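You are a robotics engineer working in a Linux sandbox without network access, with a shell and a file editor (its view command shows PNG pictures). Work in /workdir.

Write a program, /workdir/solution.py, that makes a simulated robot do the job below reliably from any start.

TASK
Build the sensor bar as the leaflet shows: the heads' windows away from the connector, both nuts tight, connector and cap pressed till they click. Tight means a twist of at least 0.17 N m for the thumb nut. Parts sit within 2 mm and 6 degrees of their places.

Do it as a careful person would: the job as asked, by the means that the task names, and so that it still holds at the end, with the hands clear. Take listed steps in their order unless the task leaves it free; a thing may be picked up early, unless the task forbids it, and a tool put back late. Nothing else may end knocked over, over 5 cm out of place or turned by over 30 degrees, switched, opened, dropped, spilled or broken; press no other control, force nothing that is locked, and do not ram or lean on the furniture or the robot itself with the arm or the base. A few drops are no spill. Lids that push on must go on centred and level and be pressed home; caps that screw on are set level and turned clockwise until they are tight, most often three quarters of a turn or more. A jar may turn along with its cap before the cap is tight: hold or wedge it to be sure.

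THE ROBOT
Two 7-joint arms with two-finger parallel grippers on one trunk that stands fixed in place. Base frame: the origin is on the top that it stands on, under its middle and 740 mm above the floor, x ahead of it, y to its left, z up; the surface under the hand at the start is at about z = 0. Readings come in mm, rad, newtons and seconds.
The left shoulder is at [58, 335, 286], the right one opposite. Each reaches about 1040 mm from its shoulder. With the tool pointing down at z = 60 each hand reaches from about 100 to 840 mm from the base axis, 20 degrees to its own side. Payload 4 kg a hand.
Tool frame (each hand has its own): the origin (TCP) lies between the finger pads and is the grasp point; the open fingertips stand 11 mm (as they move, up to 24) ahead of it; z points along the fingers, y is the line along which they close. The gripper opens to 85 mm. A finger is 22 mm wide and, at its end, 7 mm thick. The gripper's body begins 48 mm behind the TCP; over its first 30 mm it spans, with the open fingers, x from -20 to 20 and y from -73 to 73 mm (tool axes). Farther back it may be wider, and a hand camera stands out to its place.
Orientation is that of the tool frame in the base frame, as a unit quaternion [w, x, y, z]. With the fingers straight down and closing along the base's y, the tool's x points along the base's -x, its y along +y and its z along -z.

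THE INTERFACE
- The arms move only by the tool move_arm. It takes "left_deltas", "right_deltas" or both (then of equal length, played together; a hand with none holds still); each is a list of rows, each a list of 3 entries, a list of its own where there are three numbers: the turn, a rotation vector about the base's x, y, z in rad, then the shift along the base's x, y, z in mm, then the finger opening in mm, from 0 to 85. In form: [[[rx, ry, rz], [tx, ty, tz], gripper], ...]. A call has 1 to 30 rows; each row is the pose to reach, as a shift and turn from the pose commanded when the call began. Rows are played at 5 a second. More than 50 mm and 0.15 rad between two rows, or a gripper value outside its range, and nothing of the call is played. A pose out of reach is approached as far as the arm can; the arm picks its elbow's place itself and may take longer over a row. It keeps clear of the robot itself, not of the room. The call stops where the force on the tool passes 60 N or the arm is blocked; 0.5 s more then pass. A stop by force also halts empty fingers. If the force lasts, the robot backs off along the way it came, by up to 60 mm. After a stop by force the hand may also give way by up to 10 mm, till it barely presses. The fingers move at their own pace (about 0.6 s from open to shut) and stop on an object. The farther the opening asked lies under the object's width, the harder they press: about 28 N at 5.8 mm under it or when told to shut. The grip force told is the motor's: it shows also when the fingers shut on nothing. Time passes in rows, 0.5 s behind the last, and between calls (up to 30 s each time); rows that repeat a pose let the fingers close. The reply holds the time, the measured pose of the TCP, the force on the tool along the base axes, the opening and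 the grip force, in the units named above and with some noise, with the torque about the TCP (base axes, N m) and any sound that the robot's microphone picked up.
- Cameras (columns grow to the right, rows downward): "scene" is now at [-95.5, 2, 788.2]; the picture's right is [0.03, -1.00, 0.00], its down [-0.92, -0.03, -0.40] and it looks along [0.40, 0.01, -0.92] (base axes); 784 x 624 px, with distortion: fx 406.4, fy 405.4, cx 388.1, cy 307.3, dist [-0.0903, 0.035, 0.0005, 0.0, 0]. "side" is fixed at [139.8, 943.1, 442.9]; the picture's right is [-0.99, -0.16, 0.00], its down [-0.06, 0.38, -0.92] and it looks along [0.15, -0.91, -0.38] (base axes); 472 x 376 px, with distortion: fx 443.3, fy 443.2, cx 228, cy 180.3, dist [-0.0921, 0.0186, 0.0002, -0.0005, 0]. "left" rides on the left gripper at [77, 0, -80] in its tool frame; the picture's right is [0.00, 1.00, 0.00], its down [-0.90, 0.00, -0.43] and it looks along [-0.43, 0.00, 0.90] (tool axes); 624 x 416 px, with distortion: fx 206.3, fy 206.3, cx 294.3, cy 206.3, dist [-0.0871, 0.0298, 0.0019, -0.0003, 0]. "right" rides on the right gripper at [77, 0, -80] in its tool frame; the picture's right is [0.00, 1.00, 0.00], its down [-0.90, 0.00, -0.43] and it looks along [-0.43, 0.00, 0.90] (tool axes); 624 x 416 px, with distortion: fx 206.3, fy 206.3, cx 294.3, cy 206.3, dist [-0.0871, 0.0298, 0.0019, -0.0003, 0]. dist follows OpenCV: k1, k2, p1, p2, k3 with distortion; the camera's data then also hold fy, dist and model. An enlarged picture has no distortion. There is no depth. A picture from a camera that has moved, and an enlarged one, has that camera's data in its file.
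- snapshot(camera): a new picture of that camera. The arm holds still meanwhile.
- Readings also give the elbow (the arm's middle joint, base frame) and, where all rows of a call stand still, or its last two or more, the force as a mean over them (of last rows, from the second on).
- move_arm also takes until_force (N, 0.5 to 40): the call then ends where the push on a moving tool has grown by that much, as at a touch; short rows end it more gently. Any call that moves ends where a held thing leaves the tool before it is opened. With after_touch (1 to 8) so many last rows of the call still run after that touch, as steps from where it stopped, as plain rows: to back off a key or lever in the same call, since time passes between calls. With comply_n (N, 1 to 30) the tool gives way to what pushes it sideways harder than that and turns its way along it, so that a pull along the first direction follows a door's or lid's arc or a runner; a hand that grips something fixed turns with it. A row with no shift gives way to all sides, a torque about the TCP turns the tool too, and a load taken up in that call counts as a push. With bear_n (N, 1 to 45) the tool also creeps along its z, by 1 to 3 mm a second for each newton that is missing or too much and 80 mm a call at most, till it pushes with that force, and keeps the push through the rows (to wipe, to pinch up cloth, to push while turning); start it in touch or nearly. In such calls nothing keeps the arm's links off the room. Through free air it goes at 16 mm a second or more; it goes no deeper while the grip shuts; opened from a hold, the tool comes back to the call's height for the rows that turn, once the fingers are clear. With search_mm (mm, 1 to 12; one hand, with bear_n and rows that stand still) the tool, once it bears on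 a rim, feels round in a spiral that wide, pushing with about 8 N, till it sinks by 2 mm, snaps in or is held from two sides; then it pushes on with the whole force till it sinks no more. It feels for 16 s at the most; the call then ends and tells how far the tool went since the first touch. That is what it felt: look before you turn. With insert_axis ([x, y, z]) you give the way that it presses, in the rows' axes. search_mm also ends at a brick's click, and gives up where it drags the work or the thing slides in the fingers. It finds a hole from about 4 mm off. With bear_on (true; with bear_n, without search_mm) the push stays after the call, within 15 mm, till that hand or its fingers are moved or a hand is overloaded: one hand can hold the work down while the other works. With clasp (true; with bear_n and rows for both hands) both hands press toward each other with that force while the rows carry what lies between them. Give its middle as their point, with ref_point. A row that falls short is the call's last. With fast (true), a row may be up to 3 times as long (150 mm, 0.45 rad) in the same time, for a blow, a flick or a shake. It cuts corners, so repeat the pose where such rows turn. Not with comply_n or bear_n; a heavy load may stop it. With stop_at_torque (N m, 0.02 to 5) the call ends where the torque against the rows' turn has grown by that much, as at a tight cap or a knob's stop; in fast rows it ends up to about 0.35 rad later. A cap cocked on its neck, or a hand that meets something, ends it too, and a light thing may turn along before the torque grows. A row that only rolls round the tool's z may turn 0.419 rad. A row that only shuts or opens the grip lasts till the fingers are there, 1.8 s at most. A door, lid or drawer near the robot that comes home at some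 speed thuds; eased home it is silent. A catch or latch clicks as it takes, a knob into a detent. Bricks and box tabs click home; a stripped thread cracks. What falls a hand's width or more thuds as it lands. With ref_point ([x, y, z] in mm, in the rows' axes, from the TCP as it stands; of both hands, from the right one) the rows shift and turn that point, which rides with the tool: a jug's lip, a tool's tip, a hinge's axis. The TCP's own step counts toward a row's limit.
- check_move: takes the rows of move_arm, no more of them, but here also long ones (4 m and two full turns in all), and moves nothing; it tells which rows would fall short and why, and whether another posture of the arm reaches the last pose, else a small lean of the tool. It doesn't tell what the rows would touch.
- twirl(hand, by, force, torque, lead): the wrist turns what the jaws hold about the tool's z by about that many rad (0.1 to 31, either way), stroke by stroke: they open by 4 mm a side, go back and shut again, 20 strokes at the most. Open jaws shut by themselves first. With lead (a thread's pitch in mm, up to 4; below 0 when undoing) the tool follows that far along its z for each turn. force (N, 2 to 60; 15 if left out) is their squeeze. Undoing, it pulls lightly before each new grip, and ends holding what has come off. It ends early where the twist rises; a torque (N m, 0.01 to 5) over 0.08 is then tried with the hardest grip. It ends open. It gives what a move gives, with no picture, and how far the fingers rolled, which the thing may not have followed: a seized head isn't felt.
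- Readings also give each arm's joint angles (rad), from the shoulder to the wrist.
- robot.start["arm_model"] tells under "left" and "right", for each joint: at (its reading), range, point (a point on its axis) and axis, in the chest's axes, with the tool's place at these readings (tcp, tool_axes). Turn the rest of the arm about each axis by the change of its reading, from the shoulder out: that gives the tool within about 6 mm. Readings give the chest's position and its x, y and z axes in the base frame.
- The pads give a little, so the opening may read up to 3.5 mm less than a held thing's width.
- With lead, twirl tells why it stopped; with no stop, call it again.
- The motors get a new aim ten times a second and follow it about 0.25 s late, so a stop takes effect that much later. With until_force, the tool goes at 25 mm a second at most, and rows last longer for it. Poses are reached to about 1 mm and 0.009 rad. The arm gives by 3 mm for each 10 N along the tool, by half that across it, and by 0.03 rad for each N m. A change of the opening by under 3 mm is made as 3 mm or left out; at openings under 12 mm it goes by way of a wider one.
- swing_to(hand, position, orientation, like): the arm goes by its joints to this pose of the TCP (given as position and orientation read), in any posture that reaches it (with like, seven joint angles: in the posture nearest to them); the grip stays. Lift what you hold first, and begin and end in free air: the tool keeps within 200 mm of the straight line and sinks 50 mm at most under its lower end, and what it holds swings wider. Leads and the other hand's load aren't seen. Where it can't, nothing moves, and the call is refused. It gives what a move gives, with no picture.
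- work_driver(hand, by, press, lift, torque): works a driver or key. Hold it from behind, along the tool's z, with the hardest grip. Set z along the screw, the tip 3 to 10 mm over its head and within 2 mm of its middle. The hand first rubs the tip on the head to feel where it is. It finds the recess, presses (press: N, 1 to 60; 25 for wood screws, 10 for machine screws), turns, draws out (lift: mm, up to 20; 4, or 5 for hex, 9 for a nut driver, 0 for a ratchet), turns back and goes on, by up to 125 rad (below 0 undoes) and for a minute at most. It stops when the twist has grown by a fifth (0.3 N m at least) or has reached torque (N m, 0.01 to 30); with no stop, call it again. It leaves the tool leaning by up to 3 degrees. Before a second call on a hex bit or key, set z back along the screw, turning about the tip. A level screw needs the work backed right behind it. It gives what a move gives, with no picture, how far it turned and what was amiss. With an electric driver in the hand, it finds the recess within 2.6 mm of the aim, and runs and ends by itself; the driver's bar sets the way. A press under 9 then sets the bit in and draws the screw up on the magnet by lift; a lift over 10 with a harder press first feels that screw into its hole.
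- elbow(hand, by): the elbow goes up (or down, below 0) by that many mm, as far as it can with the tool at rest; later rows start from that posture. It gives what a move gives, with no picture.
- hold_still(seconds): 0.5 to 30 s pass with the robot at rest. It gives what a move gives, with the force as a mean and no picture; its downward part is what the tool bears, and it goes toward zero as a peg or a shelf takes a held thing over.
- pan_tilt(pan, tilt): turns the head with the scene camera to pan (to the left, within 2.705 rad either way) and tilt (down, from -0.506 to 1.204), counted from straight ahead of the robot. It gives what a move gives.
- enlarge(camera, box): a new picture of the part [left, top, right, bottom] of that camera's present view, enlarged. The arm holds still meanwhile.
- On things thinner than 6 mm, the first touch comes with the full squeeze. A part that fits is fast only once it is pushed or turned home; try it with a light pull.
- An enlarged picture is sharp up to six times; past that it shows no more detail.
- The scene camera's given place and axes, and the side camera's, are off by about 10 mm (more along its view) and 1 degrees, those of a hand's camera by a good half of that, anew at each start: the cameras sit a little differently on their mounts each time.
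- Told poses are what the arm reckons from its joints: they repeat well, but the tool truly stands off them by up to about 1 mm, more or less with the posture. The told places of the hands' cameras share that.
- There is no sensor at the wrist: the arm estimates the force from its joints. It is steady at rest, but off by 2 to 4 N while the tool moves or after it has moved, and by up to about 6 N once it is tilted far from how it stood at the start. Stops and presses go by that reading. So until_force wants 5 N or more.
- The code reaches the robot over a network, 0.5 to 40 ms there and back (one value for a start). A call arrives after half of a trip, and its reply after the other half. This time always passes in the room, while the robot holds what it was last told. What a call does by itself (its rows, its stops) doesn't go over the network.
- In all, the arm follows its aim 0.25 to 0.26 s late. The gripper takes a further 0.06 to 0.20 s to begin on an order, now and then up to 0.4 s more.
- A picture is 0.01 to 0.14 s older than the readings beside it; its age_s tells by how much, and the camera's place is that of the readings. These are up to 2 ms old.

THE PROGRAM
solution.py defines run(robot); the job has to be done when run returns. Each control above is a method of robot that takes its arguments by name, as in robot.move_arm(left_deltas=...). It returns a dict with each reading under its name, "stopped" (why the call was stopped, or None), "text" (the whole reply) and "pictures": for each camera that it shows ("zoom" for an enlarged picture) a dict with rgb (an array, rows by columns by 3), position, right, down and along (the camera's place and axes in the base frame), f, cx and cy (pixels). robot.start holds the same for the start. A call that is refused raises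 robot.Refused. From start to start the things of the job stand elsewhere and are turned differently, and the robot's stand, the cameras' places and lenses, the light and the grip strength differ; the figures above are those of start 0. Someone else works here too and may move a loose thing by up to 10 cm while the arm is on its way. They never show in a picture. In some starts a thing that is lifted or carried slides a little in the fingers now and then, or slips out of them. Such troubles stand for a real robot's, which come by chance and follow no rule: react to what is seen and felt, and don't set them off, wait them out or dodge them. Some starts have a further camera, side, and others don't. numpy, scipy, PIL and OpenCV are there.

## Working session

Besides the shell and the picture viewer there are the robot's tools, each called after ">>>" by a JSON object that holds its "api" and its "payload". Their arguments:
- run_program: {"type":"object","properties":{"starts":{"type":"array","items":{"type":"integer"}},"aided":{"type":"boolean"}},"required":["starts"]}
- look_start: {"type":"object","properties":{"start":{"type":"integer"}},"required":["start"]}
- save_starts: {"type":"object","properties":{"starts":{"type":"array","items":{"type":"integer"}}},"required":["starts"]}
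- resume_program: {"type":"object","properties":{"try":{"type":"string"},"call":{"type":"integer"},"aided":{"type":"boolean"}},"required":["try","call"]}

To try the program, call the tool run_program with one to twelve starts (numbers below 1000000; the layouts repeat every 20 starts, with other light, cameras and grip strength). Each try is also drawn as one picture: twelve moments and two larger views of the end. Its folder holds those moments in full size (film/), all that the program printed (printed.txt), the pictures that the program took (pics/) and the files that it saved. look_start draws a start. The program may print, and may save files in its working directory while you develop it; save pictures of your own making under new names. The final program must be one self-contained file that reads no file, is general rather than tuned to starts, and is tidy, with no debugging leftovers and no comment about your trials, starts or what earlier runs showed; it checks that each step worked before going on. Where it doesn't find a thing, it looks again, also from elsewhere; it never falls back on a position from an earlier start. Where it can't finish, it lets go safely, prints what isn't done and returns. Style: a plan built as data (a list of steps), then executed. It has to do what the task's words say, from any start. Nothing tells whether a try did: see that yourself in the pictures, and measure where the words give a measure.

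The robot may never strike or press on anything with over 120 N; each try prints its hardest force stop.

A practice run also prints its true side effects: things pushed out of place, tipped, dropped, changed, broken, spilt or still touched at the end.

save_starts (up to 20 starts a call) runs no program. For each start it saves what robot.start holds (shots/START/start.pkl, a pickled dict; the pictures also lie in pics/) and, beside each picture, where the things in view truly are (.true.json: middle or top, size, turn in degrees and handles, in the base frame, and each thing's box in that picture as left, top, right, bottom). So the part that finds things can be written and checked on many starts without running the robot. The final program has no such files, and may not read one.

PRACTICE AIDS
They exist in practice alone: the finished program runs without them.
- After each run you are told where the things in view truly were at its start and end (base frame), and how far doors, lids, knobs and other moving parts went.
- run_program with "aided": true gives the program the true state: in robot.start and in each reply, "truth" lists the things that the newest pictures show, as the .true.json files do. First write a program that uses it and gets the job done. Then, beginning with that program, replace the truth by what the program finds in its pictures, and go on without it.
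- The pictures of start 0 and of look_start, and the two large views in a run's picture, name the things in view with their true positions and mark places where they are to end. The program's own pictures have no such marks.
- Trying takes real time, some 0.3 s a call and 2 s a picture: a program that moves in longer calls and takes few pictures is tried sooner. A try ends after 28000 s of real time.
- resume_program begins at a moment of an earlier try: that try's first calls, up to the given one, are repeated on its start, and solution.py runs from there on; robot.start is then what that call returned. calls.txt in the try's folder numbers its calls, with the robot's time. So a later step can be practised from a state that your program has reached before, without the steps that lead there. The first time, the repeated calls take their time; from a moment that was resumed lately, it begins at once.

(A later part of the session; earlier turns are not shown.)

>>> {"api": "run_program", "payload": {"starts": [1002,1011,1004,1015,1001,1003,1006,1009,1013,1018]}}

```text
start 1002: the program ran to its end; ended at 1449 s after 646 calls; force stops 0; side effects: none; picture: runs/067_start1002/film.png
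truly, at the start (base frame, mm): circuit board middle [347.0, 444.0, 17.0], turned -86.0 degrees; light baffle middle [465.0, 495.0, 12.0], turned 63.0 degrees; cover plate middle [267.0, 443.0, 16.0], turned -86.0 degrees; sensor head middle [210.0, -122.0, 24.0], turned -88.0 degrees; red lens middle [468.0, -248.0, 8.0], turned -103.0 degrees; sensor head middle [212.0, -172.0, 24.0], turned -88.0 degrees; green lens middle [386.0, 78.0, 8.0], turned 66.0 degrees; sensor head middle [214.0, -222.0, 24.0], turned -88.0 degrees; yellow lens middle [193.0, -33.0, 8.0], turned 11.0 degrees; sensor head middle [216.0, -272.0, 24.0], turned -88.0 degrees; purple lens middle [448.0, -137.0, 8.0], turned -39.0 degrees; thumb nut middle [399.0, -381.0, 7.0], turned 7.0 degrees; thumb nut middle [230.0, 80.0, 7.0], turned -129.0 degrees; round connector middle [151.0, 109.0, 10.0], turned 20.0 degrees; connector cap middle [187.0, -352.0, 7.0], turned -73.0 degrees; plate rest middle [307.0, 446.0, 6.0], turned -86.0 degrees
truly, at the end (base frame, mm): circuit board middle [315.0, 100.0, 24.0], turned -90.0 degrees; light baffle middle [315.0, 115.0, 33.0], turned 90.0 degrees; cover plate middle [315.0, 115.0, 49.0], turned -90.0 degrees; sensor head middle [315.0, 57.0, 31.0], turned -90.0 degrees; red lens middle [315.0, 168.0, 48.0], turned 37.0 degrees; sensor head middle [315.0, 93.0, 31.0], turned -90.0 degrees; green lens middle [315.0, 133.0, 48.0], turned 157.0 degrees; sensor head middle [315.0, 165.0, 31.0], turned -90.0 degrees; yellow lens middle [315.0, 97.0, 48.0], turned -123.0 degrees; sensor head middle [315.0, 129.0, 31.0], turned -90.0 degrees; purple lens middle [315.0, 61.0, 48.0], turned -79.0 degrees; thumb nut middle [315.0, 33.0, 60.0], turned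 -74.0 degrees; thumb nut middle [315.0, 197.0, 60.0], turned -120.0 degrees; round connector middle [315.0, 5.0, 26.0], turned -44.0 degrees; connector cap middle [315.0, 4.0, 38.0], turned 148.0 degrees
The sensor bar is built.

start 1011: the program ran to its end; ended at 1489 s after 681 calls; force stops 0; side effects: none; picture: runs/067_start1011/film.png
truly, at the start (base frame, mm): circuit board middle [222.0, 496.0, 17.0], turned -94.0 degrees; light baffle middle [380.0, 595.0, 12.0], turned -15.0 degrees; cover plate middle [143.0, 507.0, 16.0], turned -94.0 degrees; sensor head middle [239.0, 42.0, 24.0], turned -84.0 degrees; red lens middle [173.0, 102.0, 8.0], turned -103.0 degrees; sensor head middle [245.0, -8.0, 24.0], turned -84.0 degrees; green lens middle [183.0, -191.0, 8.0], turned -177.0 degrees; sensor head middle [250.0, -58.0, 24.0], turned -84.0 degrees; yellow lens middle [416.0, -199.0, 8.0], turned 2.0 degrees; sensor head middle [255.0, -107.0, 24.0], turned -84.0 degrees; purple lens middle [190.0, 203.0, 8.0], turned 28.0 degrees; thumb nut middle [260.0, 275.0, 7.0], turned -148.0 degrees; thumb nut middle [222.0, 142.0, 7.0], turned -36.0 degrees; round connector middle [392.0, 161.0, 10.0], turned -6.0 degrees; connector cap middle [277.0, -219.0, 7.0], turned 102.0 degrees; small parts rack middle [307.0, -27.0, 10.0], turned -84.0 degrees
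truly, at the end (base frame, mm): circuit board middle [315.0, 250.0, 24.0], turned -90.0 degrees; light baffle middle [315.0, 265.0, 33.0], turned -90.0 degrees; cover plate middle [315.0, 265.0, 49.0], turned -90.0 degrees; sensor head middle [315.0, 207.0, 31.0], turned -90.0 degrees; red lens middle [316.0, 319.0, 48.0], turned -119.0 degrees; sensor head middle [316.0, 279.0, 31.0], turned -90.0 degrees; green lens middle [316.0, 283.0, 48.0], turned -147.0 degrees; sensor head middle [316.0, 315.0, 31.0], turned -90.0 degrees; yellow lens middle [316.0, 247.0, 48.0], turned -43.0 degrees; sensor head middle [316.0, 243.0, 31.0], turned -90.0 degrees; purple lens middle [315.0, 211.0, 48.0], turned -5.0 degrees; thumb nut middle [315.0, 347.0, 60.0], turned 86.0 degrees; thumb nut middle [315.0, 183.0, 60.0], turned -155.0 degrees; round connector middle [315.0, 155.0, 26.0], turned 56.0 degrees; connector cap middle [315.0, 155.0, 37.0], turned -124.0 degrees; plate rest middle [183.0, 504.0, 6.0], turned -94.0 degrees
The sensor bar is built.

start 1004: the program ran to its end; ended at 1549 s after 698 calls; force stops 0; side effects: none; picture: runs/067_start1004/film.png
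truly, at the start (base frame, mm): circuit board middle [214.0, 480.0, 17.0], turned -102.0 degrees; light baffle middle [470.0, 552.0, 12.0], turned -148.0 degrees; cover plate middle [137.0, 502.0, 16.0], turned -102.0 degrees; sensor head middle [251.0, 57.0, 24.0], turned -93.0 degrees; red lens middle [474.0, -15.0, 8.0], turned -35.0 degrees; sensor head middle [249.0, 7.0, 24.0], turned -93.0 degrees; green lens middle [239.0, -224.0, 8.0], turned -74.0 degrees; sensor head middle [247.0, -43.0, 24.0], turned -93.0 degrees; yellow lens middle [462.0, 31.0, 8.0], turned 115.0 degrees; sensor head middle [245.0, -93.0, 24.0], turned -93.0 degrees; purple lens middle [383.0, -230.0, 8.0], turned -142.0 degrees; thumb nut middle [192.0, 258.0, 7.0], turned -125.0 degrees; thumb nut middle [368.0, 208.0, 7.0], turned -58.0 degrees; round connector middle [462.0, 179.0, 10.0], turned -147.0 degrees; connector cap middle [161.0, -147.0, 7.0], turned -162.0 degrees; small parts rack middle [308.0, -21.0, 10.0], turned -93.0 degrees
truly, at the end (base frame, mm): circuit board middle [315.0, 250.0, 24.0], turned -90.0 degrees; light baffle middle [315.0, 265.0, 33.0], turned -90.0 degrees; cover plate middle [315.0, 265.0, 49.0], turned -90.0 degrees; sensor head middle [315.0, 207.0, 31.0], turned -90.0 degrees; red lens middle [316.0, 319.0, 48.0], turned -148.0 degrees; sensor head middle [316.0, 279.0, 31.0], turned -90.0 degrees; green lens middle [316.0, 283.0, 48.0], turned -52.0 degrees; sensor head middle [315.0, 243.0, 31.0], turned -90.0 degrees; yellow lens middle [315.0, 247.0, 48.0], turned -87.0 degrees; sensor head middle [316.0, 315.0, 31.0], turned -90.0 degrees; purple lens middle [315.0, 211.0, 48.0], turned 143.0 degrees; thumb nut middle [315.0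, 183.0, 60.0], turned 144.0 degrees; thumb nut middle [315.0, 347.0, 60.0], turned 176.0 degrees; round connector middle [315.0, 155.0, 26.0], turned 175.0 degrees; connector cap middle [315.0, 155.0, 37.0], turned 137.0 degrees; plate rest middle [175.0, 493.0, 6.0], turned -102.0 degrees
Trouble with the baffle: the baffle has slipped out of the fingers.
Trouble with the red lens: the red lens isn't where it was.
The sensor bar is built.

start 1015: the program ran to its end; ended at 1541 s after 700 calls; force stops 0; side effects: none; picture: runs/067_start1015/film.png
truly, at the start (base frame, mm): circuit board middle [252.0, 395.0, 17.0], turned -102.0 degrees; light baffle middle [474.0, 485.0, 12.0], turned -174.0 degrees; cover plate middle [175.0, 417.0, 16.0], turned -102.0 degrees; sensor head middle [215.0, -102.0, 24.0], turned -83.0 degrees; red lens middle [160.0, -24.0, 8.0], turned -161.0 degrees; sensor head middle [220.0, -152.0, 24.0], turned -83.0 degrees; green lens middle [369.0, 34.0, 8.0], turned 80.0 degrees; sensor head middle [226.0, -201.0, 24.0], turned -83.0 degrees; yellow lens middle [452.0, -275.0, 8.0], turned -112.0 degrees; sensor head middle [232.0, -251.0, 24.0], turned -83.0 degrees; purple lens middle [228.0, 117.0, 8.0], turned 123.0 degrees; thumb nut middle [372.0, -330.0, 7.0], turned 124.0 degrees; thumb nut middle [252.0, 24.0, 7.0], turned -22.0 degrees; round connector middle [265.0, -353.0, 10.0], turned 124.0 degrees; connector cap middle [441.0, -42.0, 7.0], turned 175.0 degrees; small parts rack middle [283.0, -169.0, 10.0], turned -83.0 degrees
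truly, at the end (base frame, mm): circuit board middle [315.0, 150.0, 24.0], turned -90.0 degrees; light baffle middle [315.0, 165.0, 33.0], turned 90.0 degrees; cover plate middle [315.0, 165.0, 49.0], turned -90.0 degrees; sensor head middle [316.0, 107.0, 31.0], turned -90.0 degrees; red lens middle [315.0, 219.0, 48.0], turned -107.0 degrees; sensor head middle [315.0, 143.0, 31.0], turned -90.0 degrees; green lens middle [315.0, 183.0, 48.0], turned -42.0 degrees; sensor head middle [315.0, 179.0, 31.0], turned -90.0 degrees; yellow lens middle [315.0, 147.0, 48.0], turned -153.0 degrees; sensor head middle [315.0, 215.0, 31.0], turned -90.0 degrees; purple lens middle [316.0, 111.0, 48.0], turned 69.0 degrees; thumb nut middle [315.0, 247.0, 60.0], turned -135.0 degrees; thumb nut middle [315.0, 83.0, 60.0], turned -159.0 degrees; round connector middle [315.0, 55.0, 26.0], turned 91.0 degrees; connector cap middle [315.0, 56.0, 37.0], turned 179.0 degrees
The sensor bar is built.

start 1001: the program ran to its end; ended at 1755 s after 859 calls; force stops 0; side effects: none; picture: runs/067_start1001/film.png
truly, at the start (base frame, mm): circuit board middle [317.0, 358.0, 17.0], turned -110.0 degrees; light baffle middle [507.0, 415.0, 12.0], turned -166.0 degrees; cover plate middle [243.0, 389.0, 16.0], turned -110.0 degrees; sensor head middle [180.0, -170.0, 24.0], turned -98.0 degrees; red lens middle [397.0, -53.0, 8.0], turned -117.0 degrees; sensor head middle [172.0, -220.0, 24.0], turned -98.0 degrees; green lens middle [169.0, -77.0, 8.0], turned 89.0 degrees; sensor head middle [165.0, -269.0, 24.0], turned -98.0 degrees; yellow lens middle [469.0, -350.0, 8.0], turned -18.0 degrees; sensor head middle [158.0, -318.0, 24.0], turned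 -98.0 degrees; purple lens middle [328.0, -436.0, 8.0], turned -130.0 degrees; thumb nut middle [213.0, 92.0, 7.0], turned -139.0 degrees; thumb nut middle [435.0, 57.0, 7.0], turned 10.0 degrees; round connector middle [415.0, -1.0, 10.0], turned -125.0 degrees; connector cap middle [447.0, -240.0, 7.0], turned -8.0 degrees; bar base middle [315.0, 50.0, 34.0], turned -90.0 degrees
truly, at the end (base frame, mm): circuit board middle [315.0, 50.0, 24.0], turned -90.0 degrees; light baffle middle [315.0, 65.0, 33.0], turned 90.0 degrees; cover plate middle [315.0, 65.0, 49.0], turned -90.0 degrees; sensor head middle [315.0, 7.0, 31.0], turned -90.0 degrees; red lens middle [315.0, 119.0, 48.0], turned 110.0 degrees; sensor head middle [315.0, 43.0, 31.0], turned -90.0 degrees; green lens middle [316.0, 83.0, 48.0], turned 133.0 degrees; sensor head middle [315.0, 79.0, 31.0], turned -90.0 degrees; yellow lens middle [315.0, 47.0, 48.0], turned 52.0 degrees; sensor head middle [315.0, 115.0, 31.0], turned -90.0 degrees; purple lens middle [315.0, 11.0, 48.0], turned -28.0 degrees; thumb nut middle [315.0, 147.0, 60.0], turned -115.0 degrees; thumb nut middle [315.0, -17.0, 60.0], turned 38.0 degrees; round connector middle [315.0, -45.0, 26.0], turned -147.0 degrees; connector cap middle [315.0, -45.0, 38.0], turned -49.0 degrees
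Trouble with the connector: the connector has slipped out of the fingers.
Trouble with the yellow lens: the yellow lens has slipped out of the fingers.
Trouble with the nut: the nut has slipped out of the fingers.
The sensor bar is built.

start 1003: the program ran to its end; ended at 1475 s after 653 calls; force stops 0; side effects: none; picture: runs/067_start1003/film.png
truly, at the start (base frame, mm): circuit board middle [263.0, 313.0, 17.0], turned -75.0 degrees; light baffle middle [417.0, 296.0, 12.0], turned 38.0 degrees; cover plate middle [185.0, 297.0, 16.0], turned -75.0 degrees; sensor head middle [288.0, -166.0, 24.0], turned -92.0 degrees; red lens middle [452.0, -12.0, 8.0], turned 60.0 degrees; sensor head middle [286.0, -216.0, 24.0], turned -92.0 degrees; green lens middle [197.0, -379.0, 8.0], turned 132.0 degrees; sensor head middle [285.0, -266.0, 24.0], turned -92.0 degrees; yellow lens middle [397.0, -70.0, 8.0], turned 36.0 degrees; sensor head middle [283.0, -316.0, 24.0], turned -92.0 degrees; purple lens middle [160.0, -253.0, 8.0], turned 156.0 degrees; thumb nut middle [210.0, 76.0, 7.0], turned -56.0 degrees; thumb nut middle [480.0, -286.0, 7.0], turned 131.0 degrees; round connector middle [383.0, 66.0, 10.0], turned -33.0 degrees; connector cap middle [333.0, -420.0, 7.0], turned -117.0 degrees; leaflet middle [616.0, -17.0, 133.0], turned -91.0 degrees
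truly, at the end (base frame, mm): circuit board middle [315.0, 50.0, 24.0], turned -90.0 degrees; light baffle middle [315.0, 65.0, 33.0], turned 90.0 degrees; cover plate middle [315.0, 65.0, 49.0], turned -90.0 degrees; sensor head middle [315.0, 43.0, 31.0], turned -90.0 degrees; red lens middle [315.0, 119.0, 48.0], turned -93.0 degrees; sensor head middle [315.0, 7.0, 31.0], turned -90.0 degrees; green lens middle [315.0, 83.0, 48.0], turned 152.0 degrees; sensor head middle [315.0, 79.0, 31.0], turned -90.0 degrees; yellow lens middle [315.0, 47.0, 48.0], turned -26.0 degrees; sensor head middle [315.0, 115.0, 31.0], turned -90.0 degrees; purple lens middle [315.0, 11.0, 48.0], turned 79.0 degrees; thumb nut middle [315.0, 147.0, 60.0], turned 73.0 degrees; thumb nut middle [315.0, -17.0, 60.0], turned 87.0 degrees; round connector middle [315.0, -45.0, 26.0], turned 167.0 degrees; connector cap middle [315.0, -45.0, 37.0], turned -175.0 degrees
Trouble with the board: the board isn't where it was.
The sensor bar is built.

start 1006: the program ran to its end; ended at 1588 s after 633 calls; force stops 0; side effects: none; picture: runs/067_start1006/film.png
truly, at the start (base frame, mm): circuit board middle [353.0, 322.0, 17.0], turned -84.0 degrees; light baffle middle [161.0, 200.0, 12.0], turned 77.0 degrees; cover plate middle [273.0, 318.0, 16.0], turned -84.0 degrees; sensor head middle [254.0, -202.0, 24.0], turned -87.0 degrees; red lens middle [451.0, -16.0, 8.0], turned -169.0 degrees; sensor head middle [257.0, -252.0, 24.0], turned -87.0 degrees; green lens middle [258.0, -31.0, 8.0], turned 119.0 degrees; sensor head middle [260.0, -302.0, 24.0], turned -87.0 degrees; yellow lens middle [438.0, -164.0, 8.0], turned -127.0 degrees; sensor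 head middle [263.0, -352.0, 24.0], turned -87.0 degrees; purple lens middle [164.0, -207.0, 8.0], turned -166.0 degrees; thumb nut middle [157.0, -71.0, 7.0], turned -71.0 degrees; thumb nut middle [240.0, -78.0, 7.0], turned -145.0 degrees; round connector middle [393.0, -36.0, 10.0], turned -55.0 degrees; connector cap middle [361.0, -419.0, 7.0], turned 121.0 degrees; small parts rack middle [319.0, -274.0, 10.0], turned -87.0 degrees
truly, at the end (base frame, mm): circuit board middle [315.0, 50.0, 24.0], turned -90.0 degrees; light baffle middle [315.0, 65.0, 33.0], turned -90.0 degrees; cover plate middle [315.0, 65.0, 49.0], turned -90.0 degrees; sensor head middle [315.0, 7.0, 31.0], turned -90.0 degrees; red lens middle [315.0, 119.0, 48.0], turned -171.0 degrees; sensor head middle [315.0, 43.0, 31.0], turned -90.0 degrees; green lens middle [315.0, 83.0, 48.0], turned 36.0 degrees; sensor head middle [315.0, 115.0, 31.0], turned -90.0 degrees; yellow lens middle [315.0, 46.0, 48.0], turned 97.0 degrees; sensor head middle [315.0, 79.0, 31.0], turned -90.0 degrees; purple lens middle [315.0, 11.0, 48.0], turned 99.0 degrees; thumb nut middle [315.0, -17.0, 60.0], turned 174.0 degrees; thumb nut middle [315.0, 147.0, 60.0], turned -54.0 degrees; round connector middle [315.0, -45.0, 26.0], turned -57.0 degrees; connector cap middle [315.0, -45.0, 37.0], turned 121.0 degrees
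The sensor bar is built.

start 1009: the program ran to its end; ended at 1528 s after 673 calls; force stops 0; side effects: none; picture: runs/067_start1009/film.png
truly, at the start (base frame, mm): circuit board middle [314.0, 491.0, 17.0], turned -83.0 degrees; light baffle middle [515.0, 491.0, 12.0], turned 23.0 degrees; cover plate middle [234.0, 486.0, 16.0], turned -83.0 degrees; sensor head middle [137.0, -78.0, 24.0], turned -66.0 degrees; red lens middle [460.0, -32.0, 8.0], turned -179.0 degrees; sensor head middle [157.0, -123.0, 24.0], turned -66.0 degrees; green lens middle [228.0, 116.0, 8.0], turned 135.0 degrees; sensor head middle [177.0, -169.0, 24.0], turned -66.0 degrees; yellow lens middle [207.0, 57.0, 8.0], turned 173.0 degrees; sensor head middle [197.0, -215.0, 24.0], turned -66.0 degrees; purple lens middle [174.0, 68.0, 8.0], turned 65.0 degrees; thumb nut middle [431.0, 32.0, 7.0], turned -176.0 degrees; thumb nut middle [440.0, 94.0, 7.0], turned -49.0 degrees; round connector middle [491.0, -177.0, 10.0], turned 153.0 degrees; connector cap middle [449.0, -106.0, 7.0], turned -23.0 degrees; leaflet middle [613.0, 174.0, 133.0], turned -96.0 degrees
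truly, at the end (base frame, mm): circuit board middle [315.0, 150.0, 24.0], turned -90.0 degrees; light baffle middle [315.0, 165.0, 33.0], turned -90.0 degrees; cover plate middle [315.0, 165.0, 49.0], turned -90.0 degrees; sensor head middle [315.0, 215.0, 31.0], turned -90.0 degrees; red lens middle [315.0, 219.0, 48.0], turned 180.0 degrees; sensor head middle [315.0, 107.0, 31.0], turned -90.0 degrees; green lens middle [315.0, 183.0, 48.0], turned -175.0 degrees; sensor head middle [315.0, 143.0, 31.0], turned -90.0 degrees; yellow lens middle [315.0, 147.0, 48.0], turned 50.0 degrees; sensor head middle [315.0, 179.0, 31.0], turned -90.0 degrees; purple lens middle [314.0, 111.0, 48.0], turned -34.0 degrees; thumb nut middle [315.0, 83.0, 60.0], turned -149.0 degrees; thumb nut middle [315.0, 247.0, 60.0], turned 149.0 degrees; round connector middle [315.0, 56.0, 26.0], turned -148.0 degrees; connector cap middle [315.0, 56.0, 38.0], turned -91.0 degrees
Trouble with the connector: the connector has slipped out of the fingers.
Trouble with the nut: the nut isn't where it was.
The sensor bar is built.

start 1013: the program ran to its end; ended at 1543 s after 704 calls; force stops 0; side effects: none; picture: runs/067_start1013/film.png
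truly, at the start (base frame, mm): circuit board middle [259.0, 274.0, 17.0], turned -58.0 degrees; light baffle middle [462.0, 255.0, 12.0], turned 85.0 degrees; cover plate middle [189.0, 236.0, 16.0], turned -58.0 degrees; sensor head middle [303.0, -277.0, 24.0], turned -103.0 degrees; red lens middle [483.0, -421.0, 8.0], turned 78.0 degrees; sensor head middle [292.0, -326.0, 24.0], turned -103.0 degrees; green lens middle [168.0, -248.0, 8.0], turned 83.0 degrees; sensor head middle [281.0, -375.0, 24.0], turned -103.0 degrees; yellow lens middle [353.0, -518.0, 8.0], turned -76.0 degrees; sensor head middle [270.0, -424.0, 24.0], turned -103.0 degrees; purple lens middle [191.0, -487.0, 8.0], turned -70.0 degrees; thumb nut middle [420.0, 32.0, 7.0], turned 39.0 degrees; thumb nut middle [448.0, -188.0, 7.0], turned -116.0 degrees; round connector middle [489.0, -541.0, 10.0], turned -179.0 degrees; connector cap middle [271.0, -531.0, 7.0], turned 40.0 degrees; bar base middle [315.0, -50.0, 34.0], turned -90.0 degrees
truly, at the end (base frame, mm): circuit board middle [315.0, -50.0, 24.0], turned -90.0 degrees; light baffle middle [315.0, -35.0, 33.0], turned 90.0 degrees; cover plate middle [315.0, -35.0, 49.0], turned -90.0 degrees; sensor head middle [315.0, 15.0, 31.0], turned -90.0 degrees; red lens middle [315.0, 18.0, 48.0], turned -107.0 degrees; sensor head middle [315.0, -93.0, 31.0], turned -90.0 degrees; green lens middle [315.0, -18.0, 48.0], turned -175.0 degrees; sensor head middle [315.0, -21.0, 31.0], turned -90.0 degrees; yellow lens middle [315.0, -54.0, 48.0], turned -77.0 degrees; sensor head middle [315.0, -57.0, 31.0], turned -90.0 degrees; purple lens middle [315.0, -90.0, 48.0], turned -94.0 degrees; thumb nut middle [315.0, 47.0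, 60.0], turned -169.0 degrees; thumb nut middle [315.0, -117.0, 60.0], turned -100.0 degrees; round connector middle [315.0, -145.0, 26.0], turned -106.0 degrees; connector cap middle [315.0, -145.0, 37.0], turned 176.0 degrees
The sensor bar is built.

start 1018: the program ran to its end; ended at 1966 s after 897 calls; force stops 0; side effects: none; picture: runs/067_start1018/film.png
truly, at the start (base frame, mm): circuit board middle [247.0, 262.0, 17.0], turned -108.0 degrees; light baffle middle [577.0, 267.0, 12.0], turned 54.0 degrees; cover plate middle [173.0, 292.0, 16.0], turned -108.0 degrees; sensor head middle [278.0, -221.0, 24.0], turned -93.0 degrees; red lens middle [459.0, -274.0, 8.0], turned -4.0 degrees; sensor head middle [276.0, -271.0, 24.0], turned -93.0 degrees; green lens middle [175.0, 61.0, 8.0], turned 71.0 degrees; sensor head middle [274.0, -321.0, 24.0], turned -93.0 degrees; yellow lens middle [460.0, -401.0, 8.0], turned 53.0 degrees; sensor head middle [272.0, -371.0, 24.0], turned -93.0 degrees; purple lens middle [408.0, -52.0, 8.0], turned -122.0 degrees; thumb nut middle [279.0, -485.0, 7.0], turned -124.0 degrees; thumb nut middle [241.0, -90.0, 7.0], turned 168.0 degrees; round connector middle [89.0, -95.0, 10.0], turned 9.0 degrees; connector cap middle [482.0, -350.0, 7.0], turned -21.0 degrees; leaflet middle [586.0, -61.0, 133.0], turned -91.0 degrees
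truly, at the end (base frame, mm): circuit board middle [315.0, 0.0, 24.0], turned -90.0 degrees; light baffle middle [315.0, 15.0, 33.0], turned 90.0 degrees; cover plate middle [315.0, 15.0, 49.0], turned -90.0 degrees; sensor head middle [314.0, -43.0, 31.0], turned -90.0 degrees; red lens middle [315.0, 69.0, 48.0], turned 135.0 degrees; sensor head middle [314.0, 29.0, 31.0], turned -90.0 degrees; green lens middle [315.0, 33.0, 48.0], turned 74.0 degrees; sensor head middle [314.0, -7.0, 31.0], turned -90.0 degrees; yellow lens middle [315.0, -3.0, 48.0], turned -79.0 degrees; sensor head middle [315.0, 65.0, 31.0], turned -90.0 degrees; purple lens middle [314.0, -39.0, 48.0], turned -118.0 degrees; thumb nut middle [315.0, -67.0, 60.0], turned 76.0 degrees; thumb nut middle [315.0, 97.0, 60.0], turned -83.0 degrees; round connector middle [315.0, -95.0, 26.0], turned -89.0 degrees; connector cap middle [315.0, -95.0, 37.0], turned 65.0 degrees
Trouble with the connector: the connector has slipped out of the fingers.
Trouble with the connector: the connector has slipped out of the fingers.
Trouble with the connector: the connector has slipped out of the fingers.
Trouble with the nut: the nut has slipped out of the fingers.
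The sensor bar is built.
```

View /workdir/runs/067_start1018/film.png

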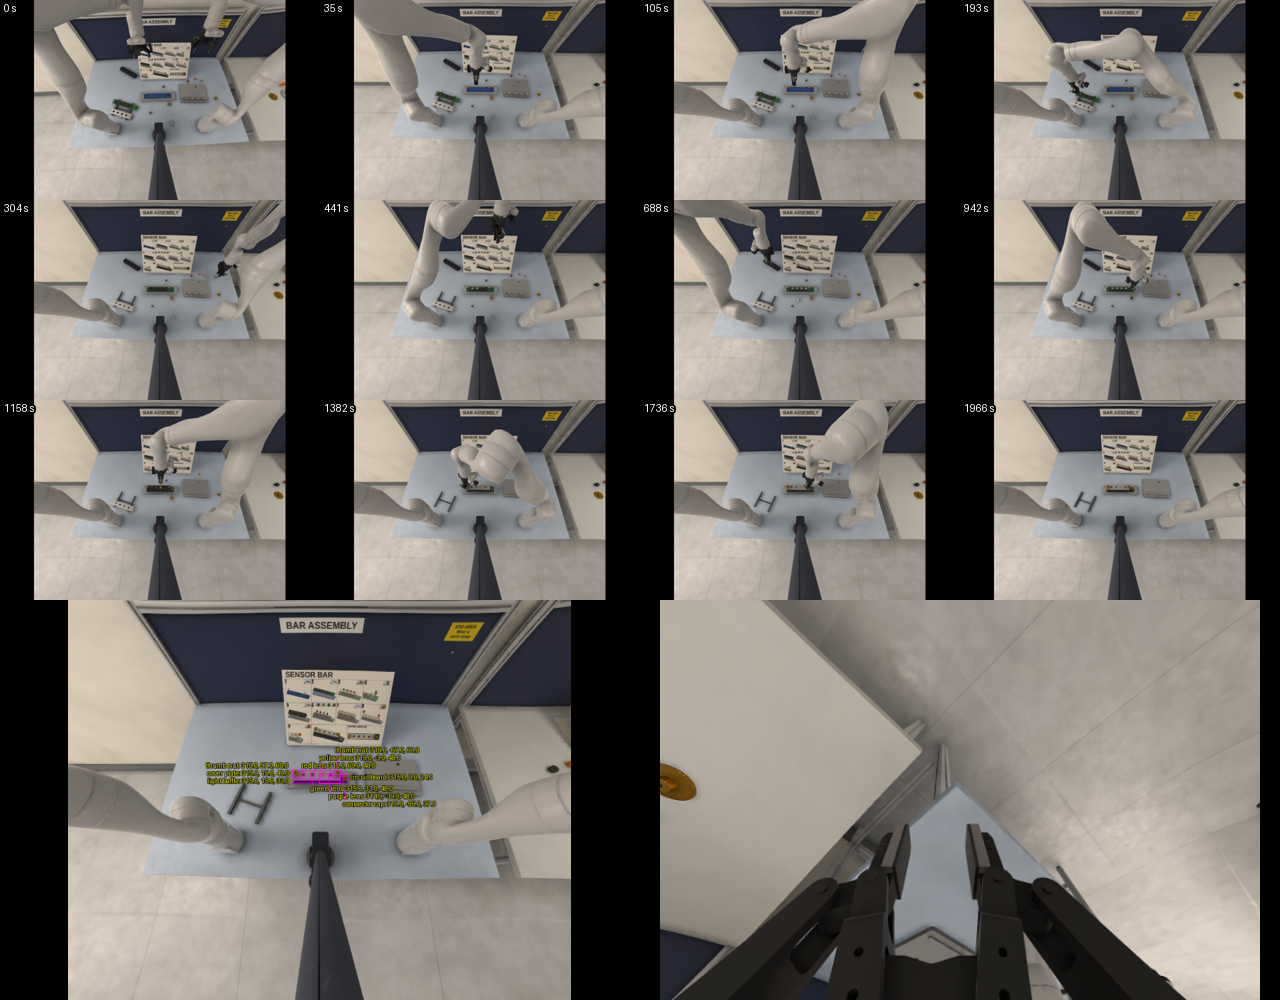

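```bash
cd /workdir; ls runs/067_start1018 | head; head -5 runs/067_start1018/calls.txt; for d in runs/067_*; do echo $d; grep -ic snap\\b $d/calls.txt; grep -i thud $d/calls.txt | cut -c1-200; grep -i twirl $d/calls.txt | cut -c1-300; done
```

```text
calls.txt
film
film.png
pics
printed.txt
solution.py
1 3.7 s swing_to
2 7.3 s swing_to
3 12.2 s swing_to
4 17.0 s swing_to
5 18.0 s pan_tilt
runs/067_start1001
0
765 1320.1 s twirl
768 1366.8 s twirl
771 1413.1 s twirl
774 1464.4 s twirl
803 1542.8 s twirl
806 1589.8 s twirl
809 1637.0 s twirl
812 1687.9 s twirl
runs/067_start1002
0
542 969.3 s twirl
545 1016.4 s twirl
548 1063.4 s twirl
551 1124.3 s twirl
585 1217.1 s twirl
588 1273.0 s twirl
591 1320.2 s twirl
594 1364.7 s twirl
runs/067_start1003
0
562 1039.4 s twirl
565 1095.3 s twirl
568 1142.6 s twirl
571 1185.3 s twirl
601 1266.4 s twirl
604 1312.8 s twirl
607 1368.1 s twirl
610 1411.3 s twirl
runs/067_start1004
0
598 1077.5 s twirl
601 1125.6 s twirl
604 1172.1 s twirl
607 1232.7 s twirl
641 1325.2 s twirl
644 1381.4 s twirl
647 1428.3 s twirl
650 1473.6 s twirl
runs/067_start1006
0
521 938.0 s twirl
524 993.8 s twirl
527 1040.6 s twirl
530 1088.9 s twirl
533 1160.0 s twirl
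536 1224.7 s twirl
539 1264.8 s twirl
576 1365.4 s twirl
579 1412.2 s twirl
582 1459.2 s twirl
585 1523.1 s twirl
runs/067_start1009
0
565 1052.9 s twirl
568 1100.4 s twirl
571 1147.2 s twirl
574 1200.4 s twirl
616 1307.8 s twirl
619 1355.5 s twirl
622 1403.6 s twirl
625 1456.0 s twirl
runs/067_start1011
0
592 1038.2 s twirl
595 1086.3 s twirl
598 1132.2 s twirl
601 1192.8 s twirl
630 1279.7 s twirl
633 1326.7 s twirl
636 1374.9 s twirl
639 1431.0 s twirl
runs/067_start1013
0
604 1064.0 s twirl
607 1120.4 s twirl
610 1168.2 s twirl
613 1220.4 s twirl
642 1299.6 s twirl
645 1346.5 s twirl
648 1402.2 s twirl
651 1455.0 s twirl
runs/067_start1015
0
609 1098.3 s twirl
612 1145.4 s twirl
615 1193.9 s twirl
618 1246.9 s twirl
647 1329.9 s twirl
650 1385.4 s twirl
653 1432.6 s twirl
656 1484.3 s twirl
runs/067_start1018
0
737 1382.3 s twirl
740 1438.3 s twirl
743 1485.0 s twirl
746 1529.8 s twirl
845 1735.8 s twirl
848 1782.3 s twirl
851 1838.2 s twirl
854 1884.3 s twirl
```

```bash
cd /workdir; sed -n 1,420p solution.py
```

```text
"""Builds the sensor bar with two arms.

Parts are found by matching their shapes to the pictures, taken with a grasp
that is planned against what stands around, measured in the fingers, and set in
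under force control. Lengths are in mm, angles in rad, poses are 4 x 4 frames.
"""
import collections
import contextlib
import copy
import functools
import itertools
import operator
import re
from dataclasses import dataclass, field, replace

import cv2
import numpy as np
from numpy.linalg import inv, norm
from scipy.ndimage import gaussian_filter1d, maximum_filter
from scipy.optimize import least_squares
from scipy.spatial import ConvexHull
from scipy.spatial.transform import Rotation

DEG = np.pi / 180


class Trouble(Exception):
    """A move or a check has failed; the step may be tried again."""


class NoWay(Trouble):
    """An arm can't get there; it has touched nothing."""


def persist(action, choices):
    """Tries an action with each of these choices till it works."""
    for choice in choices[:-1]:
        with contextlib.suppress(Trouble):
            return action(choice)
    return action(choices[-1])


# ---------------------------------------------------------------- frames

def frame(place=(0, 0, 0), axes=None):
    pose = np.eye(4)
    pose[:3, 3] = place
    if axes is not None:
        pose[:3, :3] = axes
    return pose


def shift(x=0, y=0, z=0):
    return frame((x, y, z))


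def rotation(vector):
    return cv2.Rodrigues(np.array(vector, float))[0]


def rotvec(axes):
    return Rotation.from_matrix(axes[:3, :3]).as_rotvec()


def turn(x=0, y=0, z=0):
    return frame(axes=rotation((x, y, z)))


def carry(pose, points):
    return np.asarray(points, float) @ pose[:3, :3].T + pose[:3, 3]


def nudge(pose, step):
    """The pose shifted by step[:3] and turned about its origin by step[3:]."""
    return frame(pose[:3, 3] + step[:3], rotation(step[3:]) @ pose[:3, :3])


def between(start, end):
    """The step that nudges start into end."""
    return np.r_[end[:3, 3] - start[:3, 3], rotvec(end[:3, :3] @ start[:3, :3].T)]


def apart(one, other):
    return norm(one[:3, 3] - other[:3, 3])


def angle_between(one, other):
    return norm(between(one, other)[3:])


def heading(pose, axis=0):
    return np.arctan2(pose[1, axis], pose[0, axis])


def flattened(pose):
    """The pose with its place and heading, level on the bench."""
    return shift(*pose[:2, 3]) @ turn(z=heading(pose))


def unit(vectors):
    return vectors / (norm(vectors, axis=-1, keepdims=True) + 1e-9)


# ---------------------------------------------------------------- shapes

def tint(red, green, blue):
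    """The way in colour space from grey to this colour; it counts twice as much as light."""
    colour = np.array([red, green, blue], float)
    return 2 * unit(colour - colour.mean())


ANY = np.zeros(3)
LIGHT = unit(np.ones(3))
DARK = -LIGHT
BLUE, GREEN, RED = tint(50, 80, 130), tint(50, 96, 55), tint(126, 50, 50)
YELLOW, PURPLE = tint(144, 128, 55), tint(88, 55, 112)
ORANGE, BRASS = tint(183, 103, 42), tint(137, 107, 41)
STEEL = -2 * BLUE                   # it mirrors the bench, so a faint edge counts more
MAT = np.array([135, 150, 175])     # the bench's colour, by which pictures are balanced


def circle(radius, z, x=0, y=0, corners=32):
    angles = np.arange(corners) * 2 * np.pi / corners
    return np.c_[x + radius * np.cos(angles), y + radius * np.sin(angles), np.full(corners, z)]


def oblong(length, width, z, x=0, y=0, corner=0.01):
    a, b, c = length / 2, width / 2, corner
    half = np.array([[a, c - b], [a, b - c], [a - c, b], [c - a, b]])
    return np.c_[np.r_[half, -half] + (x, y), np.full(8, z)]


class Solid:
    """A convex body. Its outline differs from what lies behind by `shade`."""

    def __init__(self, points, shade=None, planes=None):
        self.points, self.shade, self.planes = np.asarray(points, float), shade, planes
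        if planes is None:
            self.planes = np.unique(ConvexHull(self.points).equations.round(5), axis=0)

    def moved(self, pose):
        return Solid(carry(pose, self.points), self.shade, self.planes @ inv(pose))

    @property
    def broad(self):
        """Whether things may lie on it."""
        return np.ptp(self.points[:, :2], axis=0).max() > 60

    @property
    def top(self):
        return self.points[:, 2].max()

    def hides(self, eye, points, grown):
        """Which of the points lie behind this body, seen from the eye."""
        height = self.planes[:, :3] @ eye + self.planes[:, 3] - grown
        slope = self.planes[:, :3] @ (points - eye).T + 1e-12
        cross = -height[:, None] / slope
        enters = np.where(slope < 0, cross, 0).max(0)
        leaves = np.where(slope > 0, cross, 1).min(0)
        return enters < leaves

    def distance(self, points):
        """How far outside the points are, at least."""
        return (self.planes[:, :3] @ points.T + self.planes[:, 3:]).max(0)


def in_sight(eye, place, solids, margin):
    """Whether the line of sight keeps this far from the solids, but for those that are close by the place."""
    return not any(solid.distance(place[None])[0] > 1.5 * margin and solid.hides(eye, place[None], margin)[0]
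                   for solid in solids)


def slab(length, width, low, high, shade=None, x=0, y=0, corner=0.01):
    return Solid(np.r_[oblong(length, width, low, x, y, corner),
                       oblong(length, width, high, x, y, corner)], shade)


def lathed(rings, shade=None, x=0, y=0):
    return Solid(np.concatenate([circle(radius, z, x, y) for z, radius in rings]), shade)


def round_creases(*rings):
    return [(circle(radius, z), np.zeros((0, 3))) for z, radius in rings]


def box_creases(length, width, low, high):
    corners = np.array(list(itertools.product((-1, 1), repeat=3)))
    half, middle = np.array([length, width, high - low]) / 2, (0, 0, (low + high) / 2)
    return [(np.array([a, b]) * half + middle, np.diag(a)[a == b])
            for a, b in itertools.combinations(corners, 2) if (a == b).sum() == 2]


@dataclass
class Shape:
    """Convex bodies with the lines that show on them."""
    solids: list
    marks: list = field(default_factory=list)       # closed lines, with their inside's shade
    creases: list = field(default_factory=list)     # fine lines, with the normals of their faces

    def moved(self, pose):
        return Shape([solid.moved(pose) for solid in self.solids],
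                     [(carry(pose, line), shade) for line, shade in self.marks],
                     [(carry(pose, line), normals @ pose[:3, :3].T) for line, normals in self.creases])

    def __add__(self, other):
        return Shape(self.solids + other.solids, self.marks + other.marks, self.creases + other.creases)

    def points(self):
        return np.concatenate([solid.points for solid in self.solids])

    def girth(self):
        """About the length of its outline."""
        return 3 * np.ptp(self.points, axis=0).max()


# The bar's frame: x along it toward the connector, from midway between the studs.
STUDS, SEATS, POCKETS, SOCKET = (-82, 82), (-54, -18, 18, 54), (-50, -14, 22, 58), 110
BASE_TOP, STUD_TOP, PITCH = 19, 60, 1
LEDGES = STUD_TOP, 51               # the heights at which a hole may catch on a stud: its tip, its thread's end

PLATE = Shape(
    [slab(280, 80, 0, 15, x=15, corner=3)],
    [(circle(1.95, 18, 15 + x, y), DARK) for x in (-128, 128) for y in (-28, 28)]
    + [(oblong(280, 80, 15, 15, corner=3), ANY)])
BASE = Shape(
    [Solid(np.r_[oblong(224.6, 46.4, 15, 15), oblong(222, 44, BASE_TOP, 15, corner=3)], unit(BLUE / 2 + DARK))]
    + [lathed([(BASE_TOP, 3), (STUD_TOP - 2, 3), (STUD_TOP, 2)], x=x) for x in STUDS],
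    [(circle(6.3, BASE_TOP, SOCKET), DARK)])
JIG = PLATE + BASE                  # the base has a little play in the plate
STUD_TIP = Shape([lathed([(STUD_TOP - 1, 3), (STUD_TOP, 1.8)])], [(circle(1.8, STUD_TOP), DARK)])
TRAY = Shape([slab(220, 170, 0, 12.4, -BLUE, corner=6), slab(190, 8, 12.4, 19, y=-58)],
             [(circle(6.5, 12.4, 30, 58), DARK)])
RACK = Shape([slab(12, 140, 0, 12, DARK, x) for x in (-60, 60)] + [slab(120, 12, 0, 3.5, DARK)])
LEAFLET = Shape([slab(420, 297, -2, 0, LIGHT, y=148.5).moved(shift(z=6) @ turn(x=60 * DEG)),
                 Solid([(x, y, z) for x in (-209, 209) for y, z in ((3, 0), (150, 258), (193, 0))])])
BOARD = Shape(
    [slab(214, 40, 0, 2, GREEN, x=15, corner=3), slab(143.6, 26, 2, 10.3, -GREEN, corner=1)],
    [(circle(3.3, 2, x), -GREEN) for x in STUDS] + [(circle(6.25, 2, SOCKET), -GREEN)]
    + [(oblong(23.4, 15.4, 10.3, x), DARK) for x in POCKETS])
BAFFLE = Shape(
    [slab(184, 40, 0, 24, DARK, corner=3)],
    [(circle(3.5, 24, x), 2 * DARK) for x in STUDS] + [(circle(8.6, 24, x), 2 * DARK) for x in SEATS])
COVER = Shape(
    [slab(184, 40, 0, 8, ANY, corner=3)],
    [(circle(3.5, 8, x), DARK) for x in STUDS] + [(circle(7.25, 8, x), ANY) for x in SEATS])
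HEAD = Shape(
    [Solid(np.concatenate([oblong(19.9, 11.9, z) for z in (0, 10)]
                          + [oblong(21, 13, z, corner=0.55) for z in (0.55, 9.45)]), ANY)],
    [(oblong(8.85, 8.25, 10.1, -4), DARK), (oblong(6.25, 5.8, 10.1, -4), unit(BLUE / 2 + LIGHT)),
     (oblong(7.5, 6.3, 10.1, 5.55, -2.45), ANY)],
    box_creases(20.5, 12.5, 0.25, 9.8))
CONNECTOR = Shape(
    [lathed([(0, 5), (1, 6), (8.5, 6)], STEEL), lathed([(8.5, 9.5), (13.6, 9.5)], STEEL),
     lathed([(13.6, 5.8), (27, 5.8), (28, 5)], STEEL)],
    [(circle(4.5, 28), DARK)],
    round_creases((0, 5), (8.5, 9.5), (13.6, 9.5)))
NUT = Shape(
    [lathed([(3, 11.6), (14, 11.6)], BRASS), lathed([(0, 7), (3, 7)], BRASS)],
    [(circle(3.55, 14), DARK), (circle(3.55, 0)[::-1], DARK)],
    round_creases((0, 7), (3, 11.6), (14, 11.6)))
CAP = Shape(
    [lathed([(0, 8.5), (13, 8.5), (14, 7.6)], ORANGE)],
    [(circle(6.3, 0)[::-1], DARK)],
    round_creases((0, 8.5), (14, 7.6)))


def lens_shape(shade):
    return Shape([lathed([(0, 8.1), (8.5, 8.1)], shade), lathed([(8.5, 6.6), (15.1, 6.6), (16, 5.7)], shade)],
                 [(circle(4.7, 16), 2 * DARK)])


# ---------------------------------------------------------------- vision

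class View:
    """An undistorted picture with its camera's pose, and bodies that block the sight."""

    def __init__(self, picture, mount_error, gains=1):
        axes = np.stack([picture[name] for name in ("right", "down", "along")], 1)
        self.told = frame(picture["position"], Rotation.from_matrix(axes).as_matrix())
        self.pose = self.told @ mount_error
        self.f, self.middle = picture["f"], np.array([picture["cx"], picture["cy"]])
        self.plain = np.float32(picture["rgb"] * gains)
        grey = self.plain.mean(2, keepdims=True)
        self.rgb = grey + (self.plain - grey) * 170 / (grey + 20)       # as colourful in shadow as in light
        self.blinds = []

    def behind(self, solids):
        """This view with more bodies in the way."""
        view = copy.copy(self)
        view.blinds = self.blinds + list(solids)
        return view

    def project(self, points):
        local = (points - self.pose[:3, 3]) @ self.pose[:3, :3]
        return self.middle + self.f * local[..., :2] / np.maximum(local[..., 2:], 1)

    def shows(self, points, border=3):
        pixels = self.project(points)
        size = np.array(self.rgb.shape[1::-1])
        seen = ((pixels > border) & (pixels < size - 1 - border)).all(-1)
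        for solid in self.blinds:
            if seen.any() and self.overlaps(solid, pixels[seen]):
                seen[seen] = ~solid.hides(self.pose[:3, 3], points[seen], 1.0)
        return seen

    def overlaps(self, solid, pixels):
        outline = self.project(solid.points)
        return ((outline.min(0) < pixels.max(0) + 10) & (outline.max(0) > pixels.min(0) - 10)).all()

    def scale(self, points):
        """Pixels per mm at these points."""
        return self.f / np.maximum((points - self.pose[:3, 3]) @ self.pose[:3, 2], 1)

    def sample(self, pixels, blur=0):
        image = cv2.GaussianBlur(self.rgb, (0, 0), blur) if blur > 0.4 else self.rgb
        return cv2.remap(image, pixels.astype(np.float32), None, cv2.INTER_LINEAR,
                         borderMode=cv2.BORDER_REPLICATE)

    def flat(self, plane, half, grain):
        """The picture laid on a plane: its colours, and where they are valid."""
        a, b = np.meshgrid(*(np.arange(-int(h / grain), int(h / grain) + 1) * grain for h in half))
        points = carry(plane, np.stack([a, b, 0 * a], -1))
        coarse = points[1::3, 1::3]
        valid = np.uint8(self.shows(coarse.reshape(-1, 3), 5)).reshape(coarse.shape[:2])
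        valid = cv2.resize(valid, a.shape[::-1], interpolation=cv2.INTER_NEAREST)
        return self.sample(self.project(points), 0.4 * grain * self.scale(plane[:3, 3])), valid


def edges(shape, pose, eye, spacing, fine=False):
    """Points on the lines that an eye sees of a shape, their tangents and shades.

    Seen from the eye, a line has its inside to the left of its tangent.
    """
    eye = carry(inv(pose), eye)
    lines = [(line, shade) for line, shade in shape.marks if abs(unit(eye - line[0])[2]) > 0.35]
    lines += [(line, ANY) for line, normals in shape.creases
              if fine and (normals @ unit(eye - line[0]) > 0.1).all()]
    for solid in shape.solids:
        if solid.shade is not None:
            rays = solid.points - eye
            back = -unit(rays.mean(0))
            across = unit(np.cross(back, np.eye(3)[np.argmin(abs(back))]))
            flat = rays @ np.c_[across, np.cross(back, across)] / -(rays @ back)[:, None]
            lines.append((solid.points[ConvexHull(flat).vertices], solid.shade))
    found = []
    for line, shade in lines:
        sides = np.diff(line if len(line) == 2 else np.r_[line, line[:1]], axis=0)
        ends = np.cumsum(norm(sides, axis=1))
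        count = max(2 * min(len(sides), 4), int(ends[-1] / spacing))
        along = (np.arange(count) + 0.5) * ends[-1] / count
        side = np.searchsorted(ends, along)
        tangents = unit(sides[side])
        points = line[side] + sides[side] - tangents * (ends[side] - along)[:, None]
        found.append(np.c_[points, tangents, np.tile(shade, (count, 1))])
    found = np.concatenate(found)
    for solid in shape.solids:
        alike = solid.shade is not None and solid.shade.any() and (found[:, 6:] == solid.shade).all(1)
        ends = found[:, :3] + (found[:, :3] - eye) * np.reshape(alike, (-1, 1))
        found = found[~solid.hides(eye, ends, -0.15)]
    return carry(pose, found[:, :3]), found[:, 3:6] @ pose[:3, :3].T, found[:, 6:]


def support(agreement, length, shape):
    """What edges of this length say for a shape: like their agreement, but more edges say more."""
    return 0.3 + (agreement - 0.3) * length / shape.girth


def measure(shape, pose, view, reach):
    """Looks for a shape's edges within `reach` of where the pose puts them.

    Gives the edge points, how a shift of each moves its edge, the edges' offsets
    (mm), how clear they are (0 to 1), and the length of edge that each stands for.
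    """
    spacing = np.clip(8 / view.scale(pose[:3, 3]), shape.girth / 700, shape.girth / 220)
    points, tangents, shades = edges(shape, pose, view.pose[:3, 3], spacing, view.scale(pose[:3, 3]) > 1.7)
    seen = view.shows(points)
    points, tangents, shades = points[seen], tangents[seen], shades[seen]
    if len(points) == 0:
        return points, points, *np.zeros((3, 0))
    pixels, scale = view.project(points), view.scale(points)
    strokes = (view.project(points + 0.1 * tangents) - pixels) / 0.1
    along, length = unit(strokes), spacing * norm(strokes, axis=1) / scale
    outward = np.c_[-along[:, 1], along[:, 0]]
    pitch = np.maximum(reach * scale, 3) / 12
    steps = np.arange(-16, 17)
    comb = pixels[:, None] + outward[:, None] * (pitch[:, None] * steps)[..., None]
    profile = np.mean([view.sample(comb + along[:, None] * side) for side in (-1.5, 0, 1.5)], 0)
    width = max(1.0, 0.9 / np.median(pitch))
    fall = -2.5 * width * gaussian_filter1d(profile, width, axis=1, order=1, mode="nearest")
    contrast = np.where(shades.any(1)[:, None], (fall * shades[:, None]).sum(2), norm(fall, axis=2))
    left, mid, right = contrast[:, :-2], contrast[:, 1:-1], contrast[:, 2:]
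    merit = np.where((mid >= left) & (mid > right), mid, 0) * np.exp(-(steps[1:-1] / 11) ** 2)
    best = np.arange(len(points)), merit.argmax(1)
    left, mid, right = left[best], mid[best], right[best]
    place = steps[1:-1][best[1]] + 0.5 * (right - left) / np.maximum(2 * mid - left - right, 1e-6)
    clear = np.where(merit[best] > 0, mid ** 2 / (mid ** 2 + 12 ** 2), 0)
    slant = ((pixels - view.middle) * outward).sum(1) / view.f
    pull = np.c_[outward, -slant] @ view.pose[:3, :3].T
    return points, pull, np.where(clear > 0, place * pitch / scale, 0), clear, length


@dataclass
class Fit:
    pose: np.ndarray
    score: float            # the share of the visible edges that the pictures bear out
    support: float          # the measure for comparing poses


SCORE, SUPPORT = operator.attrgetter("score"), operator.attrgetter("support")


def fit(shape, guess, views, slack, reach=3.0, axes=np.eye(3)):
    """The pose near `guess` that lays a shape's edges on those in the pictures.

    slack: how unsure the guess is, in three shifts and three turns about `axes`.
    """
    basis = np.kron(np.eye(2), axes) * np.asarray(slack, float)
    state = np.zeros(6)
```

```bash
cd /workdir; cat src/i_plan.py
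```

```text
# ---------------------------------------------------------------- the job

def press(arm, goal):
    """Presses the load home till it clicks."""
    for force in (18, 26, 36):
        if not arm.clicked:
            arm.bear(force)
    if not arm.clicked:
        raise Trouble(f"the {arm.load.name} doesn't click")


def screw(arm, goal):
    """Turns the load down its thread till it is tight: 0.17 N m, and more if the grip allows."""
    for enough in [0.21] * 8 + [0.18] * 2:
        if arm.twirl(0.25) >= enough:
            return
        arm.go(frame(goal[:3, 3] + (0, 0, 1), arm.aim[:3, :3]), 4, until_force=8)
    raise Trouble(f"the {arm.load.name} doesn't get tight")


@dataclass(eq=False)
class Step:
    name: str               # the part
    seat: np.ndarray        # its place in the bar's frame
    entry: float            # the height at which it meets what guides it there
    stop: float = 0         # how far over its seat it comes to rest by itself
    finish: object = None   # what takes it the rest of the way

    @property
    def rise(self):
        return self.entry - self.seat[2, 3]

    @property
    def shape(self):
        return KINDS[self.name].shape.moved(self.seat)


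PLAN = [
    Step("board", shift(0, 0, BASE_TOP), STUD_TOP),
    *[Step("head", shift(x, 0, 26), 29) for x in POCKETS],
    Step("connector", shift(SOCKET, 0, 12.3), 21, 3, press),
    Step("baffle", shift(0, 0, 21), STUD_TOP),
    *[Step(f"{colour} lens", shift(x, 0, 40), 45)
      for colour, x in zip(("red", "green", "yellow", "purple"), SEATS)],
    Step("cover", shift(0, 0, 45), STUD_TOP),
    *[Step("nut", shift(x, 0, 53), STUD_TOP, 6, screw) for x in STUDS],
    Step("cap", shift(SOCKET, 0, 30), 41, 5, press),
]
TRIES = 8       # for each step


def work(fitter):
    """Goes through the plan; a step that fails is cleared up and tried again."""
    tries = collections.Counter()
    while fitter.to_do():
        step = fitter.to_do()[0]
        tries[step] += 1
        if tries[step] > TRIES:
            raise Trouble(f"the {step.name} has failed {TRIES} times")
        try:
            fitter.look_over(step)
            fitter.do(step)
        except Trouble as trouble:
            print(f"Trouble with the {step.name}: {trouble}.")
            persist(fitter.recover, (True, True, False))


def run(robot):
    fitter = Fitter(robot)
    try:
        persist(fitter.survey, (0, 30))
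        work(fitter)
    except Trouble as trouble:
        print(f"Giving up: {trouble}.")
    finally:
        with contextlib.suppress(Trouble):
            persist(fitter.recover, (True, False))
            for arm in fitter.arms:
                fitter.park(arm)
        left = ", ".join(step.name for step in fitter.to_do())
        print(f"Not fitted: {left}." if left else "The sensor bar is built.")
```

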